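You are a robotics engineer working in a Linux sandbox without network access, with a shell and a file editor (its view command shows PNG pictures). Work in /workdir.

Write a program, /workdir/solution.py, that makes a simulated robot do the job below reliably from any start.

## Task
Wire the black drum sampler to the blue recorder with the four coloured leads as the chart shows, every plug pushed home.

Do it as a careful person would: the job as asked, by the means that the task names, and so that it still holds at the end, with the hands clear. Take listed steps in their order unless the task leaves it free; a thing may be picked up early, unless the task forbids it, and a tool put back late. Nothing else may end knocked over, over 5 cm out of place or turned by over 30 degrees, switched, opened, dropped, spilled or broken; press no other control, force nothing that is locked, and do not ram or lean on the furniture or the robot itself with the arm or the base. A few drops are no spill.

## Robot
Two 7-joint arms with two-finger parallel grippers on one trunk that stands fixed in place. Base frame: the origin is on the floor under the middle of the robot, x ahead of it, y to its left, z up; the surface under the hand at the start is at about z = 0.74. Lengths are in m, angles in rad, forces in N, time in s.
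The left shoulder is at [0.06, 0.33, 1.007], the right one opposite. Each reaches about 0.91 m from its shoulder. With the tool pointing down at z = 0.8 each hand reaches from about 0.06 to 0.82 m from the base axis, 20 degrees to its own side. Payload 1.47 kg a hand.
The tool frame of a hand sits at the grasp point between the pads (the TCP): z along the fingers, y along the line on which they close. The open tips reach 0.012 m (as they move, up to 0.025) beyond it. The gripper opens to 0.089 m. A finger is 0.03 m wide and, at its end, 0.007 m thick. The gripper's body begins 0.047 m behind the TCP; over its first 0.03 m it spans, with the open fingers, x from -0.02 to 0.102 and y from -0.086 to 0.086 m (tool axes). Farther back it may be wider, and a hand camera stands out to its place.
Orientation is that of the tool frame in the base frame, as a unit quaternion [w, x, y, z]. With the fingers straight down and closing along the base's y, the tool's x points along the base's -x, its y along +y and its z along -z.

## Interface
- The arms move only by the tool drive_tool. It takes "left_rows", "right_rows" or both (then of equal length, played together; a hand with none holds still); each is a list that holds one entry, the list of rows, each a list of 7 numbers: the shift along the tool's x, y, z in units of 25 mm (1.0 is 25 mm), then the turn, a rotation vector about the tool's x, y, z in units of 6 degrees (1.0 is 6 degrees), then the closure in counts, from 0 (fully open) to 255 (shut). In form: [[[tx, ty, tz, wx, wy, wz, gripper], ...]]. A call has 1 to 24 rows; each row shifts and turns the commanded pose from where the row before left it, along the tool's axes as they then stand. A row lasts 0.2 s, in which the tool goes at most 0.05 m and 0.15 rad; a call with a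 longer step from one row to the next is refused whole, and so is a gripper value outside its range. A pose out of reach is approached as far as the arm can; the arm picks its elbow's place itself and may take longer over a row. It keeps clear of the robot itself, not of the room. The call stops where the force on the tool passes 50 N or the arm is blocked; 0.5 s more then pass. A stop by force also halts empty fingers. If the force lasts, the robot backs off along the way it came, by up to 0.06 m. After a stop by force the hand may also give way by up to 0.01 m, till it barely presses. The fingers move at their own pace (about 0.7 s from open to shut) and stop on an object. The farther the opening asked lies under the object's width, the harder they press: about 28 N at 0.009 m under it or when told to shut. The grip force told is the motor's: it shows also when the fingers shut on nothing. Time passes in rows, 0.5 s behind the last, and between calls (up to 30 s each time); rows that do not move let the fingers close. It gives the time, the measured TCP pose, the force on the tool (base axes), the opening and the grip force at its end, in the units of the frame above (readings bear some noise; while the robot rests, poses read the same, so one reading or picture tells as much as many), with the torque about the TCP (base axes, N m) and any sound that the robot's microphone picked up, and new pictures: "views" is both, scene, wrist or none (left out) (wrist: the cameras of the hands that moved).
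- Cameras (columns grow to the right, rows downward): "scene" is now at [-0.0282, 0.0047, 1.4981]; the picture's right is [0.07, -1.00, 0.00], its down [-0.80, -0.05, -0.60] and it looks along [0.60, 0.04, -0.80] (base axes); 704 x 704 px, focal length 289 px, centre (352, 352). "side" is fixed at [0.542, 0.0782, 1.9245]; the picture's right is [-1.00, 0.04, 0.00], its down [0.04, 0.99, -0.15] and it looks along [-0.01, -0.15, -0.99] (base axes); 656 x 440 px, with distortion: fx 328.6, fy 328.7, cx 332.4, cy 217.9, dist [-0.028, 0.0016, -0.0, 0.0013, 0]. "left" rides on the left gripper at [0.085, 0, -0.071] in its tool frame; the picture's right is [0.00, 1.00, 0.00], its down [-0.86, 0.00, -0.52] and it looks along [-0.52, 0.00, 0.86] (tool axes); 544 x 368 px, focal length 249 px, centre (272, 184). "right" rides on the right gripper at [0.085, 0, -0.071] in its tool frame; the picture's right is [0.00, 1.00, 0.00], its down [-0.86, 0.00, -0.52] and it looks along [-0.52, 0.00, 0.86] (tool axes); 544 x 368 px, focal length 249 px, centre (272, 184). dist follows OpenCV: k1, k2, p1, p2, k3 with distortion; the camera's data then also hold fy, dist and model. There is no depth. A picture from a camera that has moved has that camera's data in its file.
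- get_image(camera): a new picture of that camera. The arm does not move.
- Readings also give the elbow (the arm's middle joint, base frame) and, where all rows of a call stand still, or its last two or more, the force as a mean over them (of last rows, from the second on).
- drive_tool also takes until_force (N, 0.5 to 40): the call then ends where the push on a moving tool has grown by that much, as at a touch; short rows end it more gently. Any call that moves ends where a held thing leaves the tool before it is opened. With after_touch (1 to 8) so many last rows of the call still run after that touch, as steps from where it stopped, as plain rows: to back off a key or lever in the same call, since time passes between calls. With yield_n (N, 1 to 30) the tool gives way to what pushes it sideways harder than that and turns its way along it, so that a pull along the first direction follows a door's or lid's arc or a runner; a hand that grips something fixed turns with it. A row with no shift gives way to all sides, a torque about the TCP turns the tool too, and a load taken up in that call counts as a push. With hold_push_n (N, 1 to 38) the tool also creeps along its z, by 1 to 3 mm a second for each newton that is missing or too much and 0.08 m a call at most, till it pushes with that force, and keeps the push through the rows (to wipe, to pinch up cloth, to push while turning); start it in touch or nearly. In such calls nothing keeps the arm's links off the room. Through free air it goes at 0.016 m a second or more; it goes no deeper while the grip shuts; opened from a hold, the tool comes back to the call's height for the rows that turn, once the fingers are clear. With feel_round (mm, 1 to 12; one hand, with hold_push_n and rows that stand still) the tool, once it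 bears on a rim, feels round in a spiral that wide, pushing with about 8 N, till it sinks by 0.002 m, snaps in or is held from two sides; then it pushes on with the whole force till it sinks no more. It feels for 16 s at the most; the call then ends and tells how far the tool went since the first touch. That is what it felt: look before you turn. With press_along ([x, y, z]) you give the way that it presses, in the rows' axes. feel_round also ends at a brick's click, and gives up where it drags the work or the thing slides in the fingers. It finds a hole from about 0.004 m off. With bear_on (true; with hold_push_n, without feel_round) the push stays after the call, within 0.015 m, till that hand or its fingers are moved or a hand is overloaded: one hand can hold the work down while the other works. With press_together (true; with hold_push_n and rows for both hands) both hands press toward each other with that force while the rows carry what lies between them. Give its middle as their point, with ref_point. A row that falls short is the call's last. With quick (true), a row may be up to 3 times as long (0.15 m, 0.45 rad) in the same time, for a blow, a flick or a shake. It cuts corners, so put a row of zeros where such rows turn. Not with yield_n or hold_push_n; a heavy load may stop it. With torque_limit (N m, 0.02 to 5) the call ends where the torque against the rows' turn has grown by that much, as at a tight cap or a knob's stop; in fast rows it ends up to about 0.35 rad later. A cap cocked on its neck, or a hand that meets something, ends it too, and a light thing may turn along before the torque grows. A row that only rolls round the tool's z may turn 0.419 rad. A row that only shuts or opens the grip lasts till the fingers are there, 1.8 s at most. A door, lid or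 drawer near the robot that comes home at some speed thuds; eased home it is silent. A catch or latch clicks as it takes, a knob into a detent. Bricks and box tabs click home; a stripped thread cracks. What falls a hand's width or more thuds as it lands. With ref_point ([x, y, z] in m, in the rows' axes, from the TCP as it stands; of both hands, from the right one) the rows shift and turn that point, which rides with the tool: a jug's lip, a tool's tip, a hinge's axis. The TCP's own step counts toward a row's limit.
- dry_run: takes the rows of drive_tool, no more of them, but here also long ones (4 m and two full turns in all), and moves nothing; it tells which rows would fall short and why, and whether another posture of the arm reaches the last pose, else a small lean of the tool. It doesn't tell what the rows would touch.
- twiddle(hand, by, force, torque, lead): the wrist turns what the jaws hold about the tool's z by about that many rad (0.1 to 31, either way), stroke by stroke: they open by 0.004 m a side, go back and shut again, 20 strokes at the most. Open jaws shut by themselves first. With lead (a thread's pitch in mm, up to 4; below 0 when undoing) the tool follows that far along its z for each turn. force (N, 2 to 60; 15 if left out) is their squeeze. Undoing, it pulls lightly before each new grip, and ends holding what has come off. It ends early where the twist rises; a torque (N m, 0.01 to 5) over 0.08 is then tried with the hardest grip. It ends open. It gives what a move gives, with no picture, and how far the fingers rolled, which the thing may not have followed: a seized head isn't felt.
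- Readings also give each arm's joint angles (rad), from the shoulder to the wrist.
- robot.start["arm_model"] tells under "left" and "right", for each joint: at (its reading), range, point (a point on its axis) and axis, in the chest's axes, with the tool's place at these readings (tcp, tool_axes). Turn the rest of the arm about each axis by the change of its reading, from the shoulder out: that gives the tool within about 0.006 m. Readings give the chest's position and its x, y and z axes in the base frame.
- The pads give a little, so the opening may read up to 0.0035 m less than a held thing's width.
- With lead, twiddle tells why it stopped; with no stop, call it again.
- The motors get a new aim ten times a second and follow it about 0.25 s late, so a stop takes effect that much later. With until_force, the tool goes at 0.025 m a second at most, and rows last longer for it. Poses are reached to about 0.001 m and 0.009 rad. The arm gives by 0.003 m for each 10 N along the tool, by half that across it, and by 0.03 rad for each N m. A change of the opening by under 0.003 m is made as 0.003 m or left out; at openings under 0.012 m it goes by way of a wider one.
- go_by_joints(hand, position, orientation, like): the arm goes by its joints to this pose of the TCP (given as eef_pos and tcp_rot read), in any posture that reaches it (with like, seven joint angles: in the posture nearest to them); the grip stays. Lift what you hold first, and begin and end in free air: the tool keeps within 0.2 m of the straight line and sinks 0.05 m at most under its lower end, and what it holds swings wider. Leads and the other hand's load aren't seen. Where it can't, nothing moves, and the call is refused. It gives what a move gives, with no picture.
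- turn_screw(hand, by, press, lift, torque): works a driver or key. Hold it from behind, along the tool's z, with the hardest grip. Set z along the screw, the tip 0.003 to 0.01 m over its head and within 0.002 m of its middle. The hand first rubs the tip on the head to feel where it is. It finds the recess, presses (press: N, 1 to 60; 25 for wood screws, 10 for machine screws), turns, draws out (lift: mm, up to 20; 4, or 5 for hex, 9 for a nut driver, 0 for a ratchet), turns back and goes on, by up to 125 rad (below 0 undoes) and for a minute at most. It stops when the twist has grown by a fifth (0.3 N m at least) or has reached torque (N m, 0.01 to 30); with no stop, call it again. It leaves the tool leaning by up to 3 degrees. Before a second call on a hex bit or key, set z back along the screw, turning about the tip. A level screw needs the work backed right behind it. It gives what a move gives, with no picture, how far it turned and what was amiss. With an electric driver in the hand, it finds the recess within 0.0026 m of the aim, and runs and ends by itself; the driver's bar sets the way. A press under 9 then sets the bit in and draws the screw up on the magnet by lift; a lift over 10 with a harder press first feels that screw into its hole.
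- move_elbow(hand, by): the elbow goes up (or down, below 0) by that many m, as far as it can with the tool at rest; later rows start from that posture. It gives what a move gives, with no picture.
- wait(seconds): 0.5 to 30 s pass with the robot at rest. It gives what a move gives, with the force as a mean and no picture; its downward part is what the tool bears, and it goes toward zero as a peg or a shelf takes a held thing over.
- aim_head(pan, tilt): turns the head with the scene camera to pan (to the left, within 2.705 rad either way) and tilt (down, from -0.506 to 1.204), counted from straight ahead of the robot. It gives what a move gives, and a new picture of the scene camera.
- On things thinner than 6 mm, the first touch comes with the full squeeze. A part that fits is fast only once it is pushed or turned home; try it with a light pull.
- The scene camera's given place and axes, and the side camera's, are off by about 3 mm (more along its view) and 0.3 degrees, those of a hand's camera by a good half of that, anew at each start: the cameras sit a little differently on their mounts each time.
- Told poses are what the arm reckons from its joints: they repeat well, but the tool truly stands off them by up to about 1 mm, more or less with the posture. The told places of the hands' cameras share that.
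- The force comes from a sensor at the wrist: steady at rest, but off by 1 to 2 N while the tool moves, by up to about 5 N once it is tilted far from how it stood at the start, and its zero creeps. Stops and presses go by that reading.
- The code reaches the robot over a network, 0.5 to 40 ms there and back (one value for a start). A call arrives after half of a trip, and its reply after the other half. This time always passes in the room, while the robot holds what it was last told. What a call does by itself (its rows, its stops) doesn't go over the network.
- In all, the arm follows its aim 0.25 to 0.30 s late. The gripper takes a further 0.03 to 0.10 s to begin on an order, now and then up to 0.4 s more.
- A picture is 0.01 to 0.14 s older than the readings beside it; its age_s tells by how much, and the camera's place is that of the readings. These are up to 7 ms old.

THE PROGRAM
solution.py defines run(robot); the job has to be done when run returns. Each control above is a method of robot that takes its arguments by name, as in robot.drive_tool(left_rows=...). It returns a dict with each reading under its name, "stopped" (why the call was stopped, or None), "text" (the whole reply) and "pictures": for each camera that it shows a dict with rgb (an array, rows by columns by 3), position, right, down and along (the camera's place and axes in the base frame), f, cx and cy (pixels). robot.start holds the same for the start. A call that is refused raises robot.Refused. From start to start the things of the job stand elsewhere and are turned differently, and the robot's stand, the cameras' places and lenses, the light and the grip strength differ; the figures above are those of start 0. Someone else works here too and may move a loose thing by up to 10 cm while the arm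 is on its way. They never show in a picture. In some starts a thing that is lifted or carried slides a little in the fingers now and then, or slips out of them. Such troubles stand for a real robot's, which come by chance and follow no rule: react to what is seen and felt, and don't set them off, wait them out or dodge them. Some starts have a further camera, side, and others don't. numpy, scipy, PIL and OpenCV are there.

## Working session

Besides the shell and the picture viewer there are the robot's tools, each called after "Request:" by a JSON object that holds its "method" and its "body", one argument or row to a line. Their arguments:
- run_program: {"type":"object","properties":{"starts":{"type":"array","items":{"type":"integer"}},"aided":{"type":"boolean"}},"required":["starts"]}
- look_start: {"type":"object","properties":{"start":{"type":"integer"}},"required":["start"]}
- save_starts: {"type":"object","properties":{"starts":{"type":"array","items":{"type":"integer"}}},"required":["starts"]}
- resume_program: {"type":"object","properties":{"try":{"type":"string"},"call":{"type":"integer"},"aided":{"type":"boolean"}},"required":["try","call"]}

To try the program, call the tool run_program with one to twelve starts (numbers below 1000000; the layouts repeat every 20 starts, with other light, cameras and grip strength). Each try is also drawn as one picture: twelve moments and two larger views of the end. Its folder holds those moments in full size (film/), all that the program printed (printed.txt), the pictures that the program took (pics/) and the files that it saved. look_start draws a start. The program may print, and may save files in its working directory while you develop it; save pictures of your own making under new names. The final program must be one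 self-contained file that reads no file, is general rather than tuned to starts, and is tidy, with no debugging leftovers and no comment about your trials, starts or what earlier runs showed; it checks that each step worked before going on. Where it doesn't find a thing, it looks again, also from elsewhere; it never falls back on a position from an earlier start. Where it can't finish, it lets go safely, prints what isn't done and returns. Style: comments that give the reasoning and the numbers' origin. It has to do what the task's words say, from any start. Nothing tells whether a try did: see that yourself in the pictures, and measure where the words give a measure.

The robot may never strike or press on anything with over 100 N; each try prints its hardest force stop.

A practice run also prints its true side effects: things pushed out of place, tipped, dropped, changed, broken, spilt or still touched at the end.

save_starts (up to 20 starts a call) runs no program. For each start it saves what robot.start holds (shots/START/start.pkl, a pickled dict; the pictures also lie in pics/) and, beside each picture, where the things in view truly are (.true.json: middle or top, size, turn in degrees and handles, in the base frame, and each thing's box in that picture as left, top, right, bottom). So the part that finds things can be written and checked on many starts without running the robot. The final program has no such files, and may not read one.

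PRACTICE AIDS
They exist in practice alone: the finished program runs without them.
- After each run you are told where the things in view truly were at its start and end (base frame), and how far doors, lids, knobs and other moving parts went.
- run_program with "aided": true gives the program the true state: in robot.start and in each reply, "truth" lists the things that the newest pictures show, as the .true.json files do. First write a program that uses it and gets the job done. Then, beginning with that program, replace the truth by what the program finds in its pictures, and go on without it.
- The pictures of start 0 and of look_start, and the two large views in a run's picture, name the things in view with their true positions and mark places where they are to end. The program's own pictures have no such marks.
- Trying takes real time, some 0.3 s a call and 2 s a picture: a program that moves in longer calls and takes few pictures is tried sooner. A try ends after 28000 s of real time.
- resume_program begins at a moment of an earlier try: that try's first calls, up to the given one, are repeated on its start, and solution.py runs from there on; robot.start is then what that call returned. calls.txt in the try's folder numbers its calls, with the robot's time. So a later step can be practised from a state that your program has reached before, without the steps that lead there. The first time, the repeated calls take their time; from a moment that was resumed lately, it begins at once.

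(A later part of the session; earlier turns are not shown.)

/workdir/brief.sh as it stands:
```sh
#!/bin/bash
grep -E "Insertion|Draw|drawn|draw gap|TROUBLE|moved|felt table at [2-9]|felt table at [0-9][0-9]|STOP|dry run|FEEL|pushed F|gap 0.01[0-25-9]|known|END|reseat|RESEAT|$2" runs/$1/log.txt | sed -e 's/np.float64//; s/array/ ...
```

```bash
cd /workdir && for s in 6 11; do grep -B3 -A1 'TROUBLE.*out of reach' runs/041_start$s/log.txt | cut -c1-110; done; ./brief.sh 041_start0 "HUNG|HANGING" | awk '$1>300' | grep -v "draw gap" | cut -c1-112 | head -48
```

```text
 455.7 #281   felt table at 0.8 True
 457.4 #283 HANGING white
 475.2 #284    > drive_tool right hand out of reach, approached as far as the arm can: row 15 (row 15: the arm
 475.2 #284 TROUBLE white the right hand did not get where it should: out of reach
 479.8 #286    > drive_tool right hand out of reach, approached as far as the arm can: row 7 (row 7: the arm w
 391.7 #240   felt table at 0.4 True
 393.4 #242 HANGING white
 416.8 #243    > drive_tool right hand out of reach, approached as far as the arm can: row 17 (row 17: the arm
 416.8 #243 TROUBLE white the right hand did not get where it should: out of reach
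 417.7 #244    > drive_tool heard: thud
 304.7 #191 yellow recorder Draw dr right at [ 0.165 -0.249] -0.59 skew 0.35 pitch 0.14 along 0.067 
 327.4 #201   drawn False 0.0065 expect [ 0.183 -0.333]
 339.1 #209 yellow recorder Ins in right at [ 0.141 -0.301] -0.52 along 0.024 0.0
 342.0 #211   moved
 344.9 #215 yellow recorder Ins in right at [ 0.141 -0.299] -0.35 along 0.024 0.0
 411.9 #236 TROUBLE the right hand did not get where it should: stopped in row 1 (right hand): the force on the 
 428.2 #245 yellow recorder Ins in right at [ 0.143 -0.303] -0.32 skew -0.2 pitch 0 along 0.024 0.0
 501.7 #287 yellow sampler Draw dr right at [-0.033 -0.074] -1.4 skew -0.7 pitch 0 along -0.043 
 506.2 #289   moved
 509.7 #293 yellow sampler Draw ha right at [-0.03  -0.099] -1.4 along -0.014 
 531.5 #306   drawn True 0.0027 expect [ 0.022 -0.316]
 544.2 #314 yellow sampler Draw ha right at [-0.027 -0.095] -1.4 along -0.050 
 574.9 #326   drawn False 0.003 expect [ 0.044 -0.333]
 594.0 #340 yellow sampler Ins in right at [ 0.037 -0.329] 0.79 skew -0.2 pitch 0 along 0.024 0.0
 605.4 #347   felt table at 3.9 True
 605.4 #347 TROUBLE the fingers did not get down to the table
 618.7 #355 yellow sampler Ins in right at [ 0.038 -0.33 ] 0.79 skew -0.2 pitch 0 along 0.024 0.0
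 630.6 #362   felt table at 3.7 True
 630.6 #362 TROUBLE the fingers did not get down to the table
 644.0 #370 yellow sampler Ins in right at [ 0.038 -0.33 ] 0.79 skew -0.2 pitch 0 along 0.024 0.0
 655.7 #377   felt table at 4.0 True
 655.7 #377 TROUBLE the fingers did not get down to the table
 670.4 #385 yellow sampler Ins in right at [ 0.038 -0.33 ] 0.79 skew -0.2 pitch 0 along 0.024 0.0
 682.9 #393   felt table at 3.9 True
 682.9 #393 TROUBLE the fingers did not get down to the table
 696.5 #401 yellow sampler Ins in right at [ 0.038 -0.33 ] 0.79 skew -0.2 pitch 0 along 0.024 0.0
 709.4 #410   felt table at 3.9 True
 709.4 #410 TROUBLE the fingers did not get down to the table
 719.8 #414 white recorder Ins in right at [ 0.119 -0.388] -0.24 along 0.024 0.0
 791.2 #457 white sampler Ins in right at [-0.017 -0.392] -0.76 along 0.024 0.0
 806.0 #467 HANGING white
 836.9 #472 HUNG white anchor [-0.047 -0.085 -0.   ] full 2
 923.5 #552 white sampler Draw ho right at [-0.197 -0.085] -3.14 along 0.048 
 959.8 #565   drawn False 0.003 expect [-0.127 -0.085]
1065.9 #650 white sampler Draw ho right at [-0.197 -0.085] -3.14 along 0.048 
1093.2 #660   drawn True 0.003 expect [-0.127 -0.085]
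1098.5 #667 white sampler Ins in right at [-0.161 -0.014] 1.63 skew -0.4 pitch 0 along 0.024 0.0
1114.2 #677   felt table at 3.5 True
1114.2 #677 TROUBLE the fingers did not get down to the table
1129.5 #685 white sampler Draw dr right at [-0.164 -0.014] 1.71 skew 3.14 pitch 0 along -0.031 
1151.6 #695   drawn False 0.003 expect [-0.175 -0.052]
1172.3 #705 white sampler Ins in left at [-0.187 -0.052] 1.88 along 0.024 0.0
1208.7 #725   FEEL ROUND 4.8
1211.9 #726    > STOP stopped in row 4 (left hand): it sank and bears again, or is held from two sides; the comm
1226.3 #739 yellow sampler Ins in right at [ 0.045 -0.315] 0.73 skew -0.2 pitch 0 along 0.024 0.0
1321.4 #790 END
```

```bash
cd /workdir && ls && ls src && cat build.sh && ./build.sh final && wc solution.py && md5sum solution.py && awk 'length>120' solution.py | wc -l && python3 -m py_compile solution.py && grep -nE "log\(|record|check_plug|_hang|_restore|pickle|open\(" solution.py
```

```text
__pycache__
base.py
brief.sh
build.sh
dev.py
exp.sh
geo.py
kin.py
lib.py
mont.py
pic.py
pics
runs
shots
solution.py
src
start0
sub.py
sv
t_aim.py
t_boxes.py
t_cord.py
t_diff.py
t_hand.py
t_inhand.py
t_lay.py
t_layouts.py
t_ortho.py
t_plan.py
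t_plugs.py
t_reg.py
t_regshow.py
t_show.py
t_state.py
t_strip.py
tmp
a_head.py
b_view.py
c_boxes.py
d_shapes.py
e_plugs.py
e_view_in_hand.py
f_hand.py
g_plan.py
h_job.py
#!/bin/bash
cd /workdir
if [ "$1" = final ]; then cat src/*.py | grep -vE '^\s*(log|record|check_plug)\(' > solution.py; else cat src/*.py dev.py > solution.py; fi
python3 -c "import ast;ast.parse(open('/workdir/solution.py').read())"
 1669 11202 87015 solution.py
1da3ee15e3af17f73dccd117dd086677  solution.py
0
1:"""Wires the drum sampler to the recorder with four leads, as the chart on the table shows.
3:The head camera finds the recorder; the hand cameras then measure the jacks and read the chart.
49:BOXES = ("sampler", "recorder")
96:        tint = np.log(pixels / pixels[:, 1:2])
165:def find_recorder(view):
166:    """The middle of the recorder's front, to a few cm, from its blue; None if it isn't seen."""
228:        name = "recorder" if tints(paint)["blue"] > 0.27 else "sampler"
285:    recorder jack.  Names and numbers are told by their likeness to the writing on the panels.
322:    numbers = match_writing([glyph(strip(rows[c], pitch, 1.05, 1.27)) for c in COLOURS], labels["recorder"])
325:    wiring = {c: {"sampler": names[i], "recorder": numbers[i]} for i, c in enumerate(COLOURS)}
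619:    paint = np.log(paint + 0.1 * np.percentile(paint, 90) + 5)
1169:            recorder = find_recorder(View(self.robot.aim_head(pan=pan, tilt=tilt)["pictures"]["scene"]))
1170:            if recorder is not None:
1171:                return recorder + BOX_SPACING / 2 * Y
1172:        raise Trouble("the recorder was not found")
```

```bash
cd /workdir && sed -n 1,420p solution.py
```

```text
"""Wires the drum sampler to the recorder with four leads, as the chart on the table shows.

The head camera finds the recorder; the hand cameras then measure the jacks and read the chart.
Each plug is found on the table, gripped by its barrel, measured in the fingers and pushed into its
jack until it snaps home.  A plug that can't be gripped where it lies is first drawn into the open.
At the end all eight are checked from above, and any in doubt is pressed again.

Lengths are in m, angles in rad, forces in N.  A pose is a pair (position, rotation matrix).
"""
import itertools
from collections import namedtuple

import cv2
import numpy as np
from scipy import ndimage
from scipy.optimize import least_squares
from scipy.spatial import ConvexHull
from scipy.spatial.transform import Rotation

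# ---------------------------------------------------------------------------------------------
# Sizes of the things.  The table's height is the task's; the rest was measured in the hand
# cameras' pictures and by touch.
TABLE_Z = 0.74
JACK_Z = TABLE_Z + 0.045        # the jacks' axes
JACK_PITCH = 0.040
RING_R, HOLE_R = 0.0085, 0.004  # the bright ring round a jack, and the dark disc in it
BOX_WIDTH, BOX_DEPTH, BOX_TOP = 0.170, 0.092, TABLE_Z + 0.082
BOX_SPACING = 0.21              # middle to middle; only used to aim the first look
CHART_WIDTH, CHART_HEIGHT = 0.42, 0.265
CHART_LEAN = 0.45               # backward, from upright
BAR_LENGTH = 0.203              # the chart's coloured bars
# From the middle between the two panels: the table's edges, and the window sill that overhangs its back.
FRONT_EDGE, LEFT_EDGE = 0.25, 0.47
SILL_EDGE, SILL_TOP = 0.30, TABLE_Z + 0.14

# A plug, along its axis from the tail where the cord leaves it: black strain relief, coloured
# barrel, metal pin.
RELIEF_END, BARREL_END, PLUG_LENGTH = 0.013, 0.047, 0.076
PIN_LENGTH = PLUG_LENGTH - BARREL_END
BARREL_MIDDLE = (RELIEF_END + BARREL_END) / 2
BARREL_R, PIN_R, CORD_R = 0.007, 0.0032, 0.002
CORD_LENGTH = 0.42              # from tail to tail
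PLUG_Z = TABLE_Z + BARREL_R     # axis of a plug that lies on the table

TIP_Z = 0.0247                  # the nearly shut fingertips beyond the TCP, felt on the table
FINGER_HALF = 0.016             # half a finger's width, and a millimetre
SAFE_Z = BOX_TOP + 0.085        # with the TCP here, the whole gripper passes over the boxes at any lean used

BOXES = ("sampler", "recorder")
COLOURS = ("red", "yellow", "green", "white")
X, Y, Z = np.eye(3)


def heading(yaw):
    """The level unit vector at this angle from the base's x."""
    return np.array([np.cos(yaw), np.sin(yaw), 0.0])


def bearing(vector):
    return np.arctan2(vector[1], vector[0])


def wrap(angle):
    return (angle + np.pi) % (2 * np.pi) - np.pi


def ramp(value, low, high):
    """0 at low and beyond, 1 at high and beyond, a straight line between."""
    return np.clip((value - low) / (high - low), 0.0, 1.0)


# ---------------------------------------------------------------------------------------------
# Pictures

class View:
    """A picture with its camera's place, white-balanced on the grey table."""

    def __init__(self, picture):
        self.position = np.array(picture["position"], float)
        self.axes = np.array([picture[k] for k in ("right", "down", "along")], float)
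        self.f = picture["f"]
        self.centre = np.array([picture["cx"], picture["cy"]]) - 0.5
        self.rgb = picture["rgb"].astype(np.float32)
        burnt = self.rgb >= 250
        self.rgb /= self._cast()
        # A channel at the camera's limit is truly at least as bright as the others.
        self.rgb = np.where(burnt, self.rgb.max(-1, keepdims=True), self.rgb)
        self.burnt = ramp(picture["rgb"].min(-1).astype(np.float32), 242, 250)

    def _cast(self):
        """The commonest tint among the well-lit pixels: that of the table, walls and chart."""
        pixels = cv2.blur(self.rgb, (5, 5))[::4, ::4].reshape(-1, 3) + 1
        pixels = pixels[(pixels[:, 1] > 0.7 * np.median(pixels[:, 1])) & (pixels.max(1) < 250)]
        if len(pixels) == 0:
            return np.ones(3, np.float32)
        tint = np.log(pixels / pixels[:, 1:2])
        middle = np.zeros(3)
        for reach in (0.45, 0.25, 0.15):
            near = np.linalg.norm(tint - middle, axis=1) < reach
            if near.any():
                middle = np.median(tint[near], axis=0)
        return np.exp(middle).astype(np.float32)

    def project(self, points):
        local = (np.asarray(points) - self.position) @ self.axes.T
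        return self.centre + self.f * local[..., :2] / np.maximum(local[..., 2:], 1e-3)

    def on_level(self, pixels, z):
        """Where the rays of these pixels meet the level plane at z."""
        flat = (np.asarray(pixels, float) - self.centre) / self.f
        rays = flat @ self.axes[:2] + self.axes[2]
        return self.position + rays * (z - self.position[2]) / rays[..., 2:]

    def sees(self, points):
        pixels = self.project(points)
        return np.all((pixels > 1) & (pixels < np.array(self.rgb.shape[1::-1]) - 2), axis=-1)

    def sample(self, points, image=None):
        """The colours seen at these points (any array of them), or the values of a like image there."""
        image = self.rgb if image is None else image
        pixels = self.project(points).astype(np.float32)
        grid = pixels if pixels.ndim == 3 else pixels.reshape(1, -1, 2)
        values = cv2.remap(image, grid, None, cv2.INTER_LINEAR, borderMode=cv2.BORDER_REPLICATE)
        return values.reshape(pixels.shape[:-1] + image.shape[2:])


def plane_grid(middle, across, down, width, height, step):
    """Points of a rectangle in space, as the rows and columns of a straightened picture."""
    u = np.arange(-width / 2, width / 2 + step / 2, step)
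    v = np.arange(-height / 2, height / 2 + step / 2, step)
    return middle + u[None, :, None] * across + v[:, None, None] * down


def disc(size):
    return cv2.getStructuringElement(cv2.MORPH_ELLIPSE, (size, size))


def tints(rgb):
    """How red, yellow, green and blue each colour is: about 0 for grey, 0.3 to 0.7 for a lead."""
    red, green, blue = np.moveaxis(rgb, -1, 0) / (rgb.max(-1) + 12.0)
    return {"red": red - green - np.abs(green - blue),
            "yellow": green - blue - 1.5 * np.maximum(np.abs(red - green - 0.135) - 0.135, 0.0),
            "green": green - np.maximum(red, blue),
            "blue": blue - red}


# ---------------------------------------------------------------------------------------------
# The two boxes and the chart

class Panel:
    """A box's front with its row of four jacks, numbered from the left."""

    def __init__(self, x, y, z, yaw):
        self.middle = np.array([x, y, z])
        self.yaw = yaw
        self.left = heading(yaw + np.pi / 2)

    def jack(self, index):
        return self.middle + (1.5 - index) * JACK_PITCH * self.left

    def jacks(self):
        return np.array([self.jack(i) for i in range(4)])


def find_recorder(view):
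    """The middle of the recorder's front, to a few cm, from its blue; None if it isn't seen."""
    step = 0.003
    grid = plane_grid(np.array([0.62, 0.0, JACK_Z]), -Y, -X, 1.3, 0.7, step)
    blue = ((tints(view.sample(grid))["blue"] > 0.27) & view.sees(grid)).astype(np.uint8)
    # Closing joins what lettering and glare cut apart.
    blue = cv2.morphologyEx(blue, cv2.MORPH_OPEN, np.ones((2, 2)))
    blue = cv2.morphologyEx(blue, cv2.MORPH_CLOSE, np.ones((7, 7)))
    _, _, stats, _ = cv2.connectedComponentsWithStats(blue)
    for column, row, width, height, area in sorted(stats[1:].tolist(), key=lambda s: -s[4]):
        if 0.7 < width * step / BOX_WIDTH < 1.5 and area * step ** 2 > 0.004:
            # The blob's near edge is the box's foot, which lies lower than the plane of the grid.
            foot = view.project(grid[row + height - 1, column + width // 2])
            return view.on_level(foot, TABLE_Z) + (JACK_Z - TABLE_Z) * Z
    return None


def ring_shape(radius):
    """The brightness of a jack's ring at these distances from its middle."""
    ring = ramp(radius, HOLE_R - 0.001, HOLE_R + 0.001) * ramp(radius, RING_R + 0.001, RING_R - 0.001)
    return ring.astype(np.float32)


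def ring_match(grey, step):
    """Correlation of a straightened picture of a panel with a jack's ring, at every pixel."""
    half = int(round(1.3 * RING_R / step))
    ring = ring_shape(np.hypot(*np.mgrid[-half:half + 1, -half:half + 1]) * step)
    return np.pad(cv2.matchTemplate(grey, ring, cv2.TM_CCOEFF_NORMED), half, constant_values=-1)


def peak_point(score, grid, row, column):
    """The point in space of a peak of the score, between the pixels (top of a parabola)."""
    point = grid[row, column].copy()
    for dr, dc in ((1, 0), (0, 1)):
        before, here, after = (score[row + k * dr, column + k * dc] for k in (-1, 0, 1))
        shift = 0.5 * (before - after) / min(before - 2 * here + after, -1e-6)
        point += np.clip(shift, -1, 1) * (grid[row + dr, column + dc] - grid[row, column])
    return point


def find_jack_rows(view, about):
    """The pixels of each whole row of four jacks near this point, by the box's name."""
    step = 0.0005
    grid = plane_grid(about, -Y, -Z, 0.56, 0.11, step)
    score = ring_match(view.sample(grid).mean(-1), step)
    peaks = (score == ndimage.maximum_filter(score, 21)) & (score > 0.55) & view.sees(grid)
    pixels = np.array([view.project(peak_point(score, grid, r, c)) for r, c in zip(*np.nonzero(peaks))])
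    quality = score[peaks]
    if len(pixels) < 4:
        return {}
    # At the jacks' height, a true row is straight and has the jacks' pitch; letters don't.
    points = view.on_level(pixels, JACK_Z)
    rows = {}
    for first, last in itertools.permutations(range(len(points)), 2):
        span = points[first] - points[last]
        if abs(np.linalg.norm(span) - 3 * JACK_PITCH) > 0.005 or span[1] < 2.6 * JACK_PITCH:
            continue
        expected = points[first] - np.outer(np.arange(4) / 3, span)
        distance = np.linalg.norm(expected[:, None] - points[None], axis=-1)
        if distance.min(1).max() > 0.004:
            continue
        members = distance.argmin(1)
        paint = np.median(view.sample((expected[1:] + expected[:-1]) / 2), axis=0)
        name = "recorder" if tints(paint)["blue"] > 0.27 else "sampler"
        if name not in rows or quality[members].mean() > rows[name][0]:
            rows[name] = quality[members].mean(), pixels[members]
    return {name: row[1] for name, row in rows.items()}


def fit_panel(sightings):
    """The panel that explains these (view, four pixels) pairs best."""
    def misfit(pose):
        jacks = Panel(*pose).jacks()
        errors = [(view.project(jacks) - pixels).ravel() for view, pixels in sightings]
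        # The known height steadies the depth: 2 mm (the camera's error) counts as half a pixel.
        return np.append(np.concatenate(errors), (pose[2] - JACK_Z) / 0.004)

    view, pixels = sightings[0]
    start = np.append(view.on_level(pixels, JACK_Z).mean(0), 0.0)
    return Panel(*least_squares(misfit, start, x_scale=[0.001, 0.001, 0.001, 0.01]).x)


def glyph(ink):
    """The writing in a patch of ink strengths, cut out and stretched to one size; or None."""
    labels, count = ndimage.label(ink > 0.45 * np.percentile(ink, 98))
    sizes = np.bincount(labels.ravel())
    sizes[0] = 0
    if count == 0:
        return None
    rows, columns = np.nonzero(sizes[labels] > 0.12 * sizes.max())
    cut = ink[rows.min():rows.max() + 1, columns.min():columns.max() + 1].astype(np.float32)
    cut = cv2.GaussianBlur(cv2.resize(cut, (64, 24), interpolation=cv2.INTER_AREA), (0, 0), 1.5)
    cut -= cut.mean()
    return cut / (np.linalg.norm(cut) + 1e-9)


def panel_labels(view, panel):
    """The white writing over each of the four jacks."""
    labels = []
    for jack in panel.jacks():
        grid = plane_grid(jack + 0.0205 * Z, -panel.left, -Z, JACK_PITCH - 0.001, 0.019, 0.0004)
        grey = view.sample(grid).mean(-1)
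        labels.append(glyph(grey - np.percentile(grey, 25)))
    return labels


def match_writing(on_chart, on_panel):
    """For each text of the chart the jack with the same text; None unless that is clear."""
    if any(g is None for g in on_chart + on_panel):
        return None
    likeness = np.array([[np.sum(a * b) for b in on_panel] for a in on_chart])
    totals = sorted((likeness[range(4), order].sum(), order) for order in itertools.permutations(range(4)))
    (second, _), (best, order) = totals[-2:]
    return order if best > 1.4 and best - second > 0.2 else None


def read_chart(view, about, labels):
    """Reads the chart that stands near this point.

    Each row has the name of a sampler jack, a bar in a lead's colour and the number of a
    recorder jack.  Names and numbers are told by their likeness to the writing on the panels.
    Returns ({colour: {box: jack index}}, middle of the bars), or None.
    """
    step = 0.001
    up = Z * np.cos(CHART_LEAN) + X * np.sin(CHART_LEAN)
    grid = plane_grid(about, -Y, -up, 0.76, 0.36, step)
    rgb = view.sample(grid)
    tint = tints(rgb)
    bars = {}
    for colour in COLOURS[:3]:
        _, _, stats, _ = cv2.connectedComponentsWithStats((tint[colour] > 0.2).astype(np.uint8))
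        fitting = [s for s in stats[1:] if 0.13 < s[2] * step < 0.3 and s[3] * step < 0.05]
        if not fitting:
            return None
        column, row, width, height, _ = max(fitting, key=lambda s: s[4])
        bars[colour] = column, column + width, row + height / 2
    left, right, _ = np.median(list(bars.values()), axis=0)
    length = right - left
    grey = rgb.mean(-1).astype(np.float32)
    ink = 1 - grey / (cv2.morphologyEx(grey, cv2.MORPH_CLOSE, np.ones((21, 21))) + 1)

    def strip(row, pitch, start, end):
        """The ink of a row between two places that are counted in bar lengths from the bar's left."""
        return ink[max(int(row - 0.48 * pitch), 0):int(row + 0.48 * pitch),
                   max(int(left + start * length), 0):int(left + end * length)]

    # The white bar is only outlined.  It is the row that fills a gap between the coloured ones,
    # or else the neighbouring row that has a number.
    levels = sorted(bar[2] for bar in bars.values())
    pitch = np.diff(levels).min()
    free = [row for row in (levels[0] - pitch, levels[0] + pitch, levels[1] + pitch, levels[2] + pitch)
            if np.abs(row - np.array(levels)).min() > 0.5 * pitch and pitch < row < len(ink) - pitch]
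    if not free:
        return None
    rows = {colour: bar[2] for colour, bar in bars.items()}
    rows["white"] = max(free, key=lambda row: (strip(row, pitch, 1.05, 1.3) > 0.3).any(1).sum())
    names = match_writing([glyph(strip(rows[c], 0.8 * pitch, -0.62, -0.03)) for c in COLOURS], labels["sampler"])
    numbers = match_writing([glyph(strip(rows[c], pitch, 1.05, 1.27)) for c in COLOURS], labels["recorder"])
    if names is None or numbers is None:
        return None
    wiring = {c: {"sampler": names[i], "recorder": numbers[i]} for i, c in enumerate(COLOURS)}
    # The bars' true length tells how far along the ray the chart stands.
    seen = grid[int(np.mean(list(rows.values()))), int(left + length / 2)]
    return wiring, view.position + (seen - view.position) * BAR_LENGTH / (length * step)


# ---------------------------------------------------------------------------------------------
# Shapes that the gripper keeps clear of, and that hide parts of a picture

class Solid:
    """A convex body, given by its corners."""

    def __init__(self, corners):
        self.corners = np.array(corners)
        self.faces = ConvexHull(self.corners).equations

    def distance(self, points):
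        """How far the nearest of the points stays outside (a little more, near a corner)."""
        return (points @ self.faces[:, :3].T + self.faces[:, 3]).max(1).min()


def block(origin, yaw, along, across, heights):
    """An upright block with these (from, to) extents about a point, turned by yaw."""
    return Solid([origin + a * heading(yaw) + b * heading(yaw + np.pi / 2) + h * Z
                  for a in along for b in across for h in heights])


def box_solid(panel):
    return block(panel.middle * (1, 1, 0), panel.yaw, (0, BOX_DEPTH), (-BOX_WIDTH / 2, BOX_WIDTH / 2),
                 (TABLE_Z, BOX_TOP))


def chart_solid(bars, yaw):
    """The leaning board and its prop.  The bars' middle lies 0.035 right of the board's."""
    slope = np.tan(CHART_LEAN)
    foot = bars + 0.035 * heading(yaw + np.pi / 2) - (bars[2] - TABLE_Z) * (Z + slope * heading(yaw))
    outline = (0, 0), (slope * CHART_HEIGHT, CHART_HEIGHT), (0.19, 0)
    return Solid([foot + a * heading(yaw) + h * Z + side * CHART_WIDTH / 2 * heading(yaw + np.pi / 2)
                  for a, h in outline for side in (-1, 1)])


def finger_sections(gap):
    """(z, inner y, outer y) along a finger in the tool's frame, from its tip to its knuckle."""
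    tip = TIP_Z - 0.012 * ramp(gap, 0.035, 0.089)
    widths = (0.0, 0.007), (0.018, 0.007), (0.022, 0.010), (0.036, 0.011), (0.042, 0.018), (0.054, 0.033)
    return [(tip - up, gap / 2, gap / 2 + width) for up, width in widths]


def gripper_points(gap):
    """Points all over the outside of the gripper, its camera and the wrist, in the tool's frame."""
    points = [(x, side * y, z) for z, inner, outer in finger_sections(gap)
              for x in (-FINGER_HALF, 0, FINGER_HALF) for y in (inner, outer) for side in (-1, 1)]
    # The body's figures are the task's; with the fingers nearly shut its links stand in to 0.06.
    half = max(0.06, gap / 2 + 0.042)
    for z in (-0.047, -0.06, -0.08, -0.11):
        points += [(x, y, z) for x in (-0.02, 0, 0.02) for y in np.linspace(-half, half, 7)]
        points += [(x, y, z) for x in (0.04, 0.06, 0.08, 0.102) for y in np.linspace(-0.045, 0.045, 5)]
    points += [(0.048 * np.cos(a), 0.048 * np.sin(a), z)
               for a in np.arange(0, 2 * np.pi, np.pi / 6) for z in np.arange(-0.09, -0.3, -0.03)]
    return np.array(points)


def finger_solids(position, rotation, gap):
    """The two fingers of a hand in this pose."""
    return [Solid([position + rotation @ (x, side * y, z) for z, inner, outer in finger_sections(gap)
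                   for x in (-FINGER_HALF, FINGER_HALF) for y in (inner, outer)]) for side in (-1, 1)]


# ---------------------------------------------------------------------------------------------
# Plugs and cords on the table

# From the most that the grey table and the other leads show of a tint, to what the lead itself shows.
TINT_RANGE = {"red": (0.08, 0.35), "yellow": (0.12, 0.4), "green": (0.05, 0.25)}
PLUG_SCORE = 0.42   # a plug in plain view scores 0.7 to 1, a half-hidden one about 0.5
CORD_STEP = 0.008   # two cord widths: short enough to follow its tightest bends


class Plug:
    """A plug that lies on the table: the middle of its barrel, the way its pin points, and the map that shows it."""

    def __init__(self, colour, middle, yaw, table, score=0.0):
        self.colour, self.middle, self.yaw, self.table, self.score = colour, middle, wrap(yaw), table, score

    def at(self, along):
        """The point of its axis so far from its tail."""
        return self.middle + (along - BARREL_MIDDLE) * heading(self.yaw)

    def moved(self, pivot, shift, turn):
        """The plug turned about a point, and shifted."""
        middle = pivot + shift + Rotation.from_rotvec(turn * Z).apply(self.middle - pivot)
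        return Plug(self.colour, middle, self.yaw + turn, self.table)

    def solid(self):
        return block(self.at(0), self.yaw, (0, PLUG_LENGTH), (-BARREL_R, BARREL_R), (-BARREL_R, BARREL_R))
```

```bash
cd /workdir && sed -n 420,860p solution.py
```

```text
class TableMap:
    """A picture straightened onto the plugs' level, a millimetre to the pixel, and what is where in it.

    The layers run from 0 to 1: two for each lead's colour, and "dark" for small black things.
    """
    STEP = 0.001

    def __init__(self, view, middle, width, depth, hiding):
        self.grid = plane_grid(np.array([*middle[:2], PLUG_Z]), -Y, -X, width, depth, self.STEP)
        self.eye = view.position
        hidden = np.zeros(view.rgb.shape[:2], np.uint8)
        for solid in hiding:
            outline = cv2.convexHull(np.clip(view.project(solid.corners), -5000, 5000).astype(np.int32))
            cv2.fillConvexPoly(hidden, outline, 1)
        seen = view.sees(self.grid) & (view.sample(self.grid, hidden) == 0)
        rgb = view.sample(self.grid)
        # A median over three barrel widths gives the table's colour, in light and in shade.
        table = cv2.medianBlur(np.clip(rgb, 0, 255).astype(np.uint8), 41) + np.float32(1)
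        layers = {**self._coloured(rgb, table), **self._white(rgb, table.mean(-1), view.sample(self.grid, view.burnt)),
                  "dark": ramp(rgb.max(-1) / table.mean(-1), 0.78, 0.38), "seen": 1.0}
        self.layers = {name: (layer * seen).astype(np.float32) for name, layer in layers.items()}

    @staticmethod
    def _coloured(rgb, table):
        tint, table_tint, layers = tints(rgb), tints(table), {}
        glare = ramp(rgb.max(-1) / np.minimum(table.max(-1), 225), 1.0, 1.1)
        for colour, span in TINT_RANGE.items():
            plain = layers[colour + " cord"] = ramp(tint[colour], *span)
            # Glare pales up to 9 mm of a barrel's width, and may leave a white streak in it.
            pale = ramp(tint[colour] - table_tint[colour], 0.02, 0.07) * cv2.dilate(plain, disc(19))
            filled = cv2.morphologyEx(np.maximum(plain, pale), cv2.MORPH_CLOSE, disc(9))
            layers[colour] = np.maximum(plain, glare * filled)
        return layers

    @staticmethod
    def _white(rgb, table, burnt):
        grey = cv2.GaussianBlur(rgb.mean(-1), (0, 0), 0.7)
        colourless = ramp(np.ptp(rgb, axis=-1) / (grey + 12), 0.4, 0.25)
        # In bright light the white runs into the camera's limit and has less to spare.  Where the
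        # table is burnt out as well, only its shadow sets a barrel off.
        spare = np.clip(0.45 * (255 / table - 1), 0.08, 0.22)
        white = np.maximum(ramp((grey / table - 1) / spare, 0.2, 1.0), burnt)
        # A white cord outshines both its sides; a bright patch of table beside a shadow doesn't.
        sides = cv2.morphologyEx(grey, cv2.MORPH_OPEN, disc(11)) + 1
        cord = ramp((grey / sides - 1) / spare, 0.3, 0.8) * np.maximum(ramp(grey / table, 0.95, 1.05), burnt)
        return {"white": white * colourless, "white cord": cord * colourless}

    def read(self, layer, points):
        """A layer's values at these places (x, y)."""
        offset = (self.grid[0, 0, :2] - points[..., :2]) / self.STEP
        return ndimage.map_coordinates(self.layers[layer], np.moveaxis(offset, -1, 0), order=1)

    def shows(self, plug):
        """Whether the place of this plug is in plain view."""
        return self.read("seen", np.array([plug.at(s) for s in np.linspace(-0.02, BARREL_END + 0.01, 8)])).min() > 0.9

    def patch(self, layer, poses, along, across, rounded=True):
        """A layer at these mm along and across each pose (x, y, yaw): [pose, across, along].

        A rounded thing looks the wider the more it is seen from its side, and the patch widens with it.
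        """
        x, y, yaw = np.atleast_2d(poses).T[:, :, None, None]
        a, b = np.array(np.meshgrid(along, across)) * 0.001
        if rounded:
            aside = (self.eye[1] - y) * np.cos(yaw) - (self.eye[0] - x) * np.sin(yaw)
            b = b * np.hypot(1, aside / (self.eye[2] - PLUG_Z))
        points = [x + a * np.cos(yaw) - b * np.sin(yaw), y + a * np.sin(yaw) + b * np.cos(yaw)]
        return self.read(layer, np.stack(points, -1))

    def likeness(self, colour, poses):
        """How like a plug the map is with the barrel's middle at each pose; 1 at best."""
        def mean(layer, along, across):
            return self.patch(layer, poses, along, across).mean((1, 2))

        # The colour ends at the barrel's flanks and corners.  The clearer side counts most, since the
        # lead's other plug, or burnt-out table, may lie against the other.
        beyond = np.sort([mean(colour, np.linspace(-14, 14, 5), (9 * side, 11 * side))
                          + 0.5 * mean(colour, (-25, -22, 22, 25), (6 * side,)) for side in (-1, 1)], axis=0)
        barrel = mean(colour, np.linspace(-16, 16, 9), (-5, -4, 0, 4, 5)) - 0.8 * beyond[0] - 0.2 * beyond[1]
        # The relief is black and narrow, though its shadow may lie on one side.
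        relief = (mean("dark", (-27, -24.5, -22), (-1.5, 0, 1.5))
                  - np.minimum(mean("dark", (-27, -24), (-8,)), mean("dark", (-27, -24), (8,))))
        cord = self.patch(colour, poses, (-38, -42, -46), np.linspace(-8, 8, 11)).max(1).mean(1)
        return ramp(barrel, 0.2, 1.0) * ramp(relief, 0.15, 0.7) * (0.7 + 0.3 * cord)

    def centred(self, colour, pose):
        """The pose moved onto the middle line of barrel and relief, and along it till the relief is in its place."""
        across, along = np.arange(-10, 10.1, 0.5), np.arange(-35, 15.1, 1.0)
        for _ in range(3):
            body = self.patch(colour, pose, along, across)[0]
            relief = self.patch("dark", pose, along, across)[0] ** 2 * (np.abs(across) < 5)[:, None]
            mass = np.where(along < -21, relief * (along > -28), body * (along > -15)) + 1e-6
            slope, side = np.polyfit(along, across @ mass / mass.sum(0), 1, w=np.sqrt(mass.sum(0)))
            # No light hides the relief's black, nor does a barrel's shadow reach its middle line.
            black = ramp(relief[np.abs(across) < 2].min(0), 0.05, 0.3) * (along < -11) + 1e-6
            ahead = along @ black / black.sum() + 1000 * (BARREL_MIDDLE - RELIEF_END / 2)
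            shift = ahead * heading(pose[2]) + side * heading(pose[2] + np.pi / 2)
            pose = pose + (*shift[:2] * 0.001, slope)
        return pose

    def plugs(self):
        """The plugs that show, the clearest first."""
        return distinct(plug for colour in COLOURS for plug in self._candidates(colour))

    def _candidates(self, colour):
        # A 9 mm mean keeps a barrel and loses a cord.
        thick = cv2.blur(cv2.blur(self.layers[colour], (9, 9)), (5, 5))
        alone = thick - cv2.blur(self.layers[colour], (33, 33))
        by_relief = cv2.dilate(self.layers["dark"], np.ones((65, 65))) > 0.6
        peaks = (alone == ndimage.maximum_filter(alone, 13)) & (alone > 0.2) & by_relief
        for seed in self.grid[peaks][np.argsort(-alone[peaks])[:40]]:
            poses = np.array([[*(seed + shift * heading(yaw))[:2], yaw]
                              for yaw in np.arange(0, 2 * np.pi, np.pi / 18) for shift in np.arange(-4, 5) * 0.003])
            scores = self.likeness(colour, poses)
            if scores.max() > 0.6 * PLUG_SCORE:
                pose = self.centred(colour, poses[scores.argmax()])
                score = self.likeness(colour, pose)[0]
                # Centring goes astray where part of the plug is hidden.
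                pose = pose if score > 0.6 * scores.max() else poses[scores.argmax()]
                if max(score, scores.max()) > PLUG_SCORE:
                    yield Plug(colour, np.array([*pose[:2], PLUG_Z]), pose[2], self, max(score, scores.max()))

    def ridge(self, colour, poses, along):
        """How like a cord the map is over this stretch (mm) of each pose's line; 1 at best."""
        lines = self.patch(colour + " cord", poses, along, (-6, -1, 0, 1, 6)).mean(2)
        return lines[:, 1:4].mean(1) - lines[:, [0, 4]].min(1)

    def shown_at(self, points):
        """Where points in space show in the map: what lies higher, farther from the camera."""
        return self.eye + (points - self.eye) * (PLUG_Z - self.eye[2]) / (points[..., 2:] - self.eye[2])

    def cord(self, colour, tail, yaw):
        """Follows a cord from the tail of a plug that points along yaw, for as long as it shows plainly.

        Returns (length from the tail, point, yaw of the way back to the tail) at every second step.
        """
        points, yaw = [self.shown_at(tail)], yaw + np.pi
        turns = np.linspace(-0.6, 0.6, 25)
        while len(points) * CORD_STEP < CORD_LENGTH:
            # Looking 20 mm ahead bridges a cord that lies across.
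            scores = self.ridge(colour, [(*points[-1][:2], yaw + turn) for turn in turns], np.arange(4, 21, 2))
            best = np.argmax(scores - 0.15 * np.abs(turns))
            if scores[best] < 0.15:
                break
            yaw += turns[best]
            points.append(points[-1] + CORD_STEP * heading(yaw))
        return [(CORD_STEP * i, points[i], bearing(points[i - 2] - points[i + 2]))
                for i in range(4, len(points) - 2, 2)]

    def cord_near(self, colour, point, yaw, reach):
        """This point moved aside, by so much at most, onto a cord that runs about along yaw; and the cord's yaw.

        The point is None if there is no such cord.
        """
        poses = np.array([(*(point + aside * heading(yaw + np.pi / 2))[:2], yaw + turn)
                          for aside in np.arange(-reach, reach + 1e-4, 0.001) for turn in np.linspace(-0.4, 0.4, 9)])
        scores = self.ridge(colour, poses, np.arange(-14, 15, 2))
        x, y, yaw = poses[scores.argmax()]
        return np.array([x, y, point[2]]) if scores.max() > 0.25 else None, yaw

    def clutter(self, colour, points, yaw, inner, outer):
        """The most that other leads cover of two strips, as long as a finger is wide, beside any of these points."""
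        across = np.linspace(inner, outer, 8) * 1000
        poses = [(x, y, yaw) for x, y, _ in self.shown_at(points)]
        strips = poses, np.linspace(-18, 18, 19), np.append(-across, across)
        return sum(self.patch(other + " cord", *strips, rounded=False).mean((1, 2)).max()
                   for other in COLOURS if other != colour)


def distinct(plugs):
    """Of plugs that share a barrel or a relief only the clearest; the clearest first."""
    kept = []
    for plug in sorted(plugs, key=lambda p: -p.score):
        if all(np.linalg.norm(plug.at(along) - other.at(along)) > 0.011
               for other in kept for along in (RELIEF_END / 2, BARREL_MIDDLE)):
            kept.append(plug)
    return kept


# ---------------------------------------------------------------------------------------------
# A plug in the fingers, and the jack before it

# The mix of red, green and blue in which a lead stands out from black, metal and the blue panel.
# It leaves some weight to white, for the glare on a barrel.
PAINT = {"red": (1, -0.7, 0), "yellow": (1, 0, -0.7), "green": (-0.35, 1, -0.35), "white": (1, 0, 0)}


def measure_plug(view, tail, forward, aside, colour):
    """Compares a held plug with where it is believed to be (its tail's place, and two of its axes).

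    Goes by the two sharpest edges: where the cord meets the relief, and the barrel's front.
    Returns how far the plug has slid forward, how much longer it looks (it tilts up, or is
    nearer) and how far aside it shows; or None if it isn't there.
    """
    step = 0.00025
    along, across = np.arange(-0.02, 0.08, step), np.arange(-0.012, 0.012 + step / 2, step)
    rgb = view.sample(tail + along[None, :, None] * forward + across[:, None, None] * aside)
    paint = np.maximum(rgb @ PAINT[colour], 0)
    paint = np.log(paint + 0.1 * np.percentile(paint, 90) + 5)
    eye = view.position - tail

    def middle(low, high):
        """Halfway between the barrel's two sides, over this stretch."""
        slope = ndimage.gaussian_filter1d(paint[:, (along > low) & (along < high)].mean(1), 2, order=1)
        paired = np.abs(across[None] - across[:, None] - 2 * BARREL_R) < 0.0016
        sides = np.argmax(np.where(paired, slope[:, None] - slope[None], -np.inf))
        return across[list(np.unravel_index(sides, paired.shape))].mean()

    def edge(lines, up, low, high):
        """The steepest fall, forward, along these lines, for an edge this far over the plug's axis."""
        places = along - up * (along - eye @ forward) / (eye @ np.cross(forward, aside))
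        fall = -ndimage.gaussian_filter1d(paint[lines].mean(0), 3, order=1) * 0.003 / step
        best = np.argmax(np.where((places > low) & (places < high), fall, -np.inf))
        return places[best], fall[best]

    # The cord is met on the plug's middle line, the barrel's front on both sides of the pin.
    off_middle = np.abs(across - middle(0.018, 0.045))
    rear, rear_fall = edge(off_middle < 0.0016, CORD_R, -0.013, 0.011)
    front, front_fall = edge(np.abs(off_middle - 0.004) < 0.001, 0.0057,
                             rear + BARREL_END - 0.012, rear + BARREL_END + 0.012)
    # Even under glare, a true edge takes a quarter or more off the paint (0.3 in its logarithm).
    if min(rear_fall, front_fall) < 0.2:
        return None
    # The sides are sharpest at the barrel's rear, which is nearest to the camera and free of glare.
    return (rear + front - BARREL_END) / 2, front - rear - BARREL_END, middle(rear + 0.018, rear + 0.028)


def ring_over_pin(view, jack, yaw):
    """Where on the panel the ring shows, within 7 mm of this jack's place; or None."""
    step, half = 0.00025, 40
    # The straightened picture leans with the hand, so that the pin always comes from below.
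    aside = view.axes[0] - (view.axes[0] @ heading(yaw)) * heading(yaw)
    aside /= np.linalg.norm(aside)
    grid = plane_grid(jack, aside, np.cross(aside, heading(yaw)), 0.034, 0.034, step)
    down, across = np.mgrid[-half:half + 1, -half:half + 1] * step
    radius = np.hypot(down, across)
    # The pin hides the ring's foot, and the fingers come close to its sides.
    shown = (radius < 0.01) & (np.abs(across) < RING_R) & ((down < 0.001) | (np.abs(across) > 0.005))
    score = cv2.matchTemplate(view.sample(grid)[..., 0], ring_shape(radius), cv2.TM_CCOEFF_NORMED,
                              mask=shown.astype(np.float32))
    row, column = np.unravel_index(np.argmax(np.nan_to_num(score)), score.shape)
    return grid[row + half, column + half] if score[row, column] > 0.6 else None


# ---------------------------------------------------------------------------------------------
# A hand

class Trouble(Exception):
    """A step did not go as planned.  The hand lets go, and the plug is looked for anew."""


class Moved(Exception):
    """From close by, things don't lie as the plan took them to."""


def tool_rotation(yaw, pitch=0.0, roll=0.0):
    """Fingers down, the camera behind them as seen along yaw; pitch leans their tips forward."""
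    return Rotation.from_euler("ZXY", [yaw, roll, -pitch]).as_matrix() @ np.diag([-1.0, 1.0, -1.0])


def steps_between(start, end, shift, turn):
    """Evenly spaced poses (position, rotation) after start, up to end, no farther apart than given."""
    change = Rotation.from_matrix(start[1].T @ end[1]).as_rotvec()
    count = int(max(np.linalg.norm(end[0] - start[0]) / shift, np.linalg.norm(change) / turn)) + 1
    return [(start[0] + (end[0] - start[0]) * part, start[1] @ Rotation.from_rotvec(change * part).as_matrix())
            for part in np.arange(1, count + 1) / count]


def steps_along(path, shift, turn):
    return [pose for start, end in zip(path, path[1:]) for pose in steps_between(start, end, shift, turn)]


def shifted(pose, shift):
    return pose[0] + shift, pose[1]


def clearance(path, gap, solids):
    """The least room between the gripper and the solids on a path of poses."""
    shape = gripper_points(gap)
    points = np.concatenate([position + shape @ rotation.T
                             for position, rotation in path[:1] + steps_along(path, 0.015, 0.15)])
    return min((solid.distance(points) for solid in solids), default=np.inf)


class Hand:
    """One arm with its gripper and camera, and its newest readings."""

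    def __init__(self, robot, name):
        self.robot, self.name = robot, name
        self.side = 1 if name == "left" else -1
        self.shoulder = np.array([0.06, self.side * 0.33, 1.007])
        self.rest = np.array([0.42, self.side * 0.58, 1.05]), tool_rotation(self.side * 0.7)
        self.resting = False
        self.closure = 0
        self.note(robot.start)

    def note(self, reply):
        w, x, y, z = reply[self.name + "_tcp_rot"]
        self.pose = np.array(reply[self.name + "_eef_pos"]), Rotation.from_quat([x, y, z, w]).as_matrix()
        self.gap = reply[self.name + "_finger_gap"]
        self.force = np.array(reply[self.name + "_ft_force"])
        self.stopped = reply["stopped"]

    def rows(self, path, shift, turn):
        poses = [self.pose] + steps_along([self.pose] + path, shift, turn)
        return [[*(a[1].T @ (b[0] - a[0]) / 0.025).tolist(),
                 *(Rotation.from_matrix(a[1].T @ b[1]).as_rotvec(degrees=True) / 6).tolist(), self.closure]
                for a, b in zip(poses, poses[1:])]

    def drive(self, rows, **options):
        """Plays rows till they end or are stopped; tells whether a snap was heard."""
        snapped = self.resting = False
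        for first in range(0, len(rows), 24):
            reply = self.robot.drive_tool(**{self.name + "_rows": [rows[first:first + 24]]}, views="none", **options)
            self.note(reply)
            snapped |= "snap" in reply["text"]
            if self.stopped:
                break
        return snapped

    def move(self, *path, step=0.04, **options):
        """Goes through free air along the poses; anything that stops the hand is trouble."""
        self.drive(self.rows(list(path), step, 3 * step if step > 0.02 else 0.06), **options)
        if self.stopped or np.linalg.norm(self.pose[0] - path[-1][0]) > 0.015:
            raise Trouble(f"the {self.name} hand did not get where it should: {self.stopped or 'out of reach'}")

    def settle(self, pose):
        """Takes out what is left between the reading and a pose that the hand has just gone to."""
        for _ in range(3):
            turn = Rotation.from_matrix(self.pose[1].T @ pose[1]).magnitude()
            if np.linalg.norm(self.pose[0] - pose[0]) > 0.0006 or turn > 0.008:
                self.move(pose)

    def feel(self, shift, force, step):
        """Goes straight on till the push has grown by this force; tells whether a snap was heard."""
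        return self.drive(self.rows([shifted(self.pose, shift)], step, 1.0), until_force=force)

    def open_to(self, gap):
        closure = int(round(255 * (1 - gap / 0.089)))
        if closure != self.closure:
            self.closure = closure
            self.drive([[0, 0, 0, 0, 0, 0, closure]])

    def empty(self):
        """Even a cord keeps shut fingers 3 mm apart."""
        return self.gap < 0.0015

    def holds_barrel(self):
        """The pads give less than 1 mm on a barrel; a cord beside it adds 4 mm, and the relief is 6 mm thinner."""
        return abs(self.gap - 2 * BARREL_R) < 0.002

    def may_reach(self, pose):
        """A quick guess from the arm's model: the wrist's axis lies 0.247 behind the TCP and 0.076
        aside of the fingers' line, and the straight arm ends 0.648 from the shoulder."""
        away = pose[0] - self.shoulder
        along = away @ pose[1][:, 2]
        wrist = np.hypot(along - 0.247, np.sqrt(away @ away - along ** 2) - 0.076)
        # The last joint's limit leaves little turn toward the other arm, and much away from it.
        outward = self.side * wrap(np.arctan2(-pose[1][0, 1], pose[1][1, 1]) - bearing(away))
        return 0.2 < wrist < 0.635 and -0.6 < outward < 2.9

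    def reaches(self, path):
        try:
            reply = self.robot.dry_run(**{self.name + "_rows": [self.rows(path, 1.0, 1.6)]})
        except self.robot.Refused:
            return False
        return "every row is in reach" in reply["text"]

    def look(self):
        return View(self.robot.get_image(camera=self.name)["pictures"][self.name])

    def fingers(self):
        return finger_solids(*self.pose, self.gap)

    def go_to_rest(self):
        """Up, back and out to its own side, in a posture (elbow out) that is far from all joints' limits."""
        if self.resting:
            return
        x, y, z = self.pose[0]
        raised = np.array([x, y, max(z, SAFE_Z)]), self.pose[1]
        # A move by joints may stray by 0.2, so it only begins high up and well in front of the chart.
        self.drive(self.rows([raised, (np.array([min(x, 0.45), y, self.rest[0][2]]), self.pose[1])], 0.04, 0.12))
        x, y, z, w = Rotation.from_matrix(self.rest[1]).as_quat().tolist()
        try:
            self.note(self.robot.go_by_joints(hand=self.name, position=self.rest[0].tolist(), orientation=[w, x, y, z],
                                              like=[-1.98, 0.98, 2.02, 1.88, -0.87, 1.74, -2.34]))
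        except self.robot.Refused:
            self.drive(self.rows([self.rest], 0.04, 0.12))
        self.resting = True
# ---------------------------------------------------------------------------------------------
# What is known of the table, and the plans that follow from it

GRIP_AT = 0.024          # from the tail; leaves 0.008 between the fingers and the panel at home
PIN_AT = 0.067           # a grip on the pin stays 0.004 off the barrel
CARRY_Z = JACK_Z + 0.032  # a carried plug and the fingertips pass 0.018 over the plugs that are in
READY = 0.010            # between pin and panel when the plug is measured
HOVER = 0.085            # over a grip, for the last look: the fingertips are level with the boxes' tops
LOOK_GAP = 0.034
CLEAR = 0.045            # a cord across the fingers' strips covers 0.11 of them; bare table up to 0.04
DRAW_LIFT = 0.012        # while drawing a plug, the fingertips pass over other cords

# A plan takes hold at a point of a plug or its cord, which runs along yaw there; its path begins with that grip.
Insertion = namedtuple("Insertion", "plug grip point yaw path box roll")
Draw = namedtuple("Draw", "plug grip point yaw path end")
# Where a loose plug may be drawn by; behind is the length of cord between the fingers and the plug.
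Handle = namedtuple("Handle", "behind radius point yaw")


class Grip:
    """How a hand takes a barrel, pin or cord from the table: turned by skew from its line, and pitched."""

    def __init__(self, hand, radius, skew, pitch):
        self.hand, self.radius, self.skew, self.pitch = hand, radius, skew, pitch
        # 6 mm or more to spare on each side, and room for the slant along the finger's 0.03.
        self.gap = max(2 * radius + 0.012, 0.02) + 0.03 * abs(np.tan(skew))

    def pose(self, point, yaw):
        """The fingertips round this point, their lowest corner on the table."""
        rotation = tool_rotation(yaw + self.skew, self.pitch)
        tips = np.array([*point[:2], TABLE_Z + 0.014 * abs(np.sin(self.pitch))])
        return tips - TIP_Z * rotation[:, 2], rotation


class Hold:
    """How a plug sits in the fingers: the tool's pitch against it, and its grip point in the tool's frame."""

    def __init__(self, pitch, pose, point):
        self.pitch = pitch
        self.point = pose[1].T @ (point - pose[0]) * (1, 0, 1)

    def tool(self, point, yaw, roll):
        """The tool's pose that puts the plug's grip point there, the plug level along yaw."""
        rotation = tool_rotation(yaw, self.pitch, roll)
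        return point - rotation @ self.point, rotation

    def plug(self, pose):
        """The plug's tail and its axis with the tool in this pose."""
        forward = pose[1] @ (-np.cos(self.pitch), 0, np.sin(self.pitch))
        return pose[0] + pose[1] @ self.point - GRIP_AT * forward, forward
```

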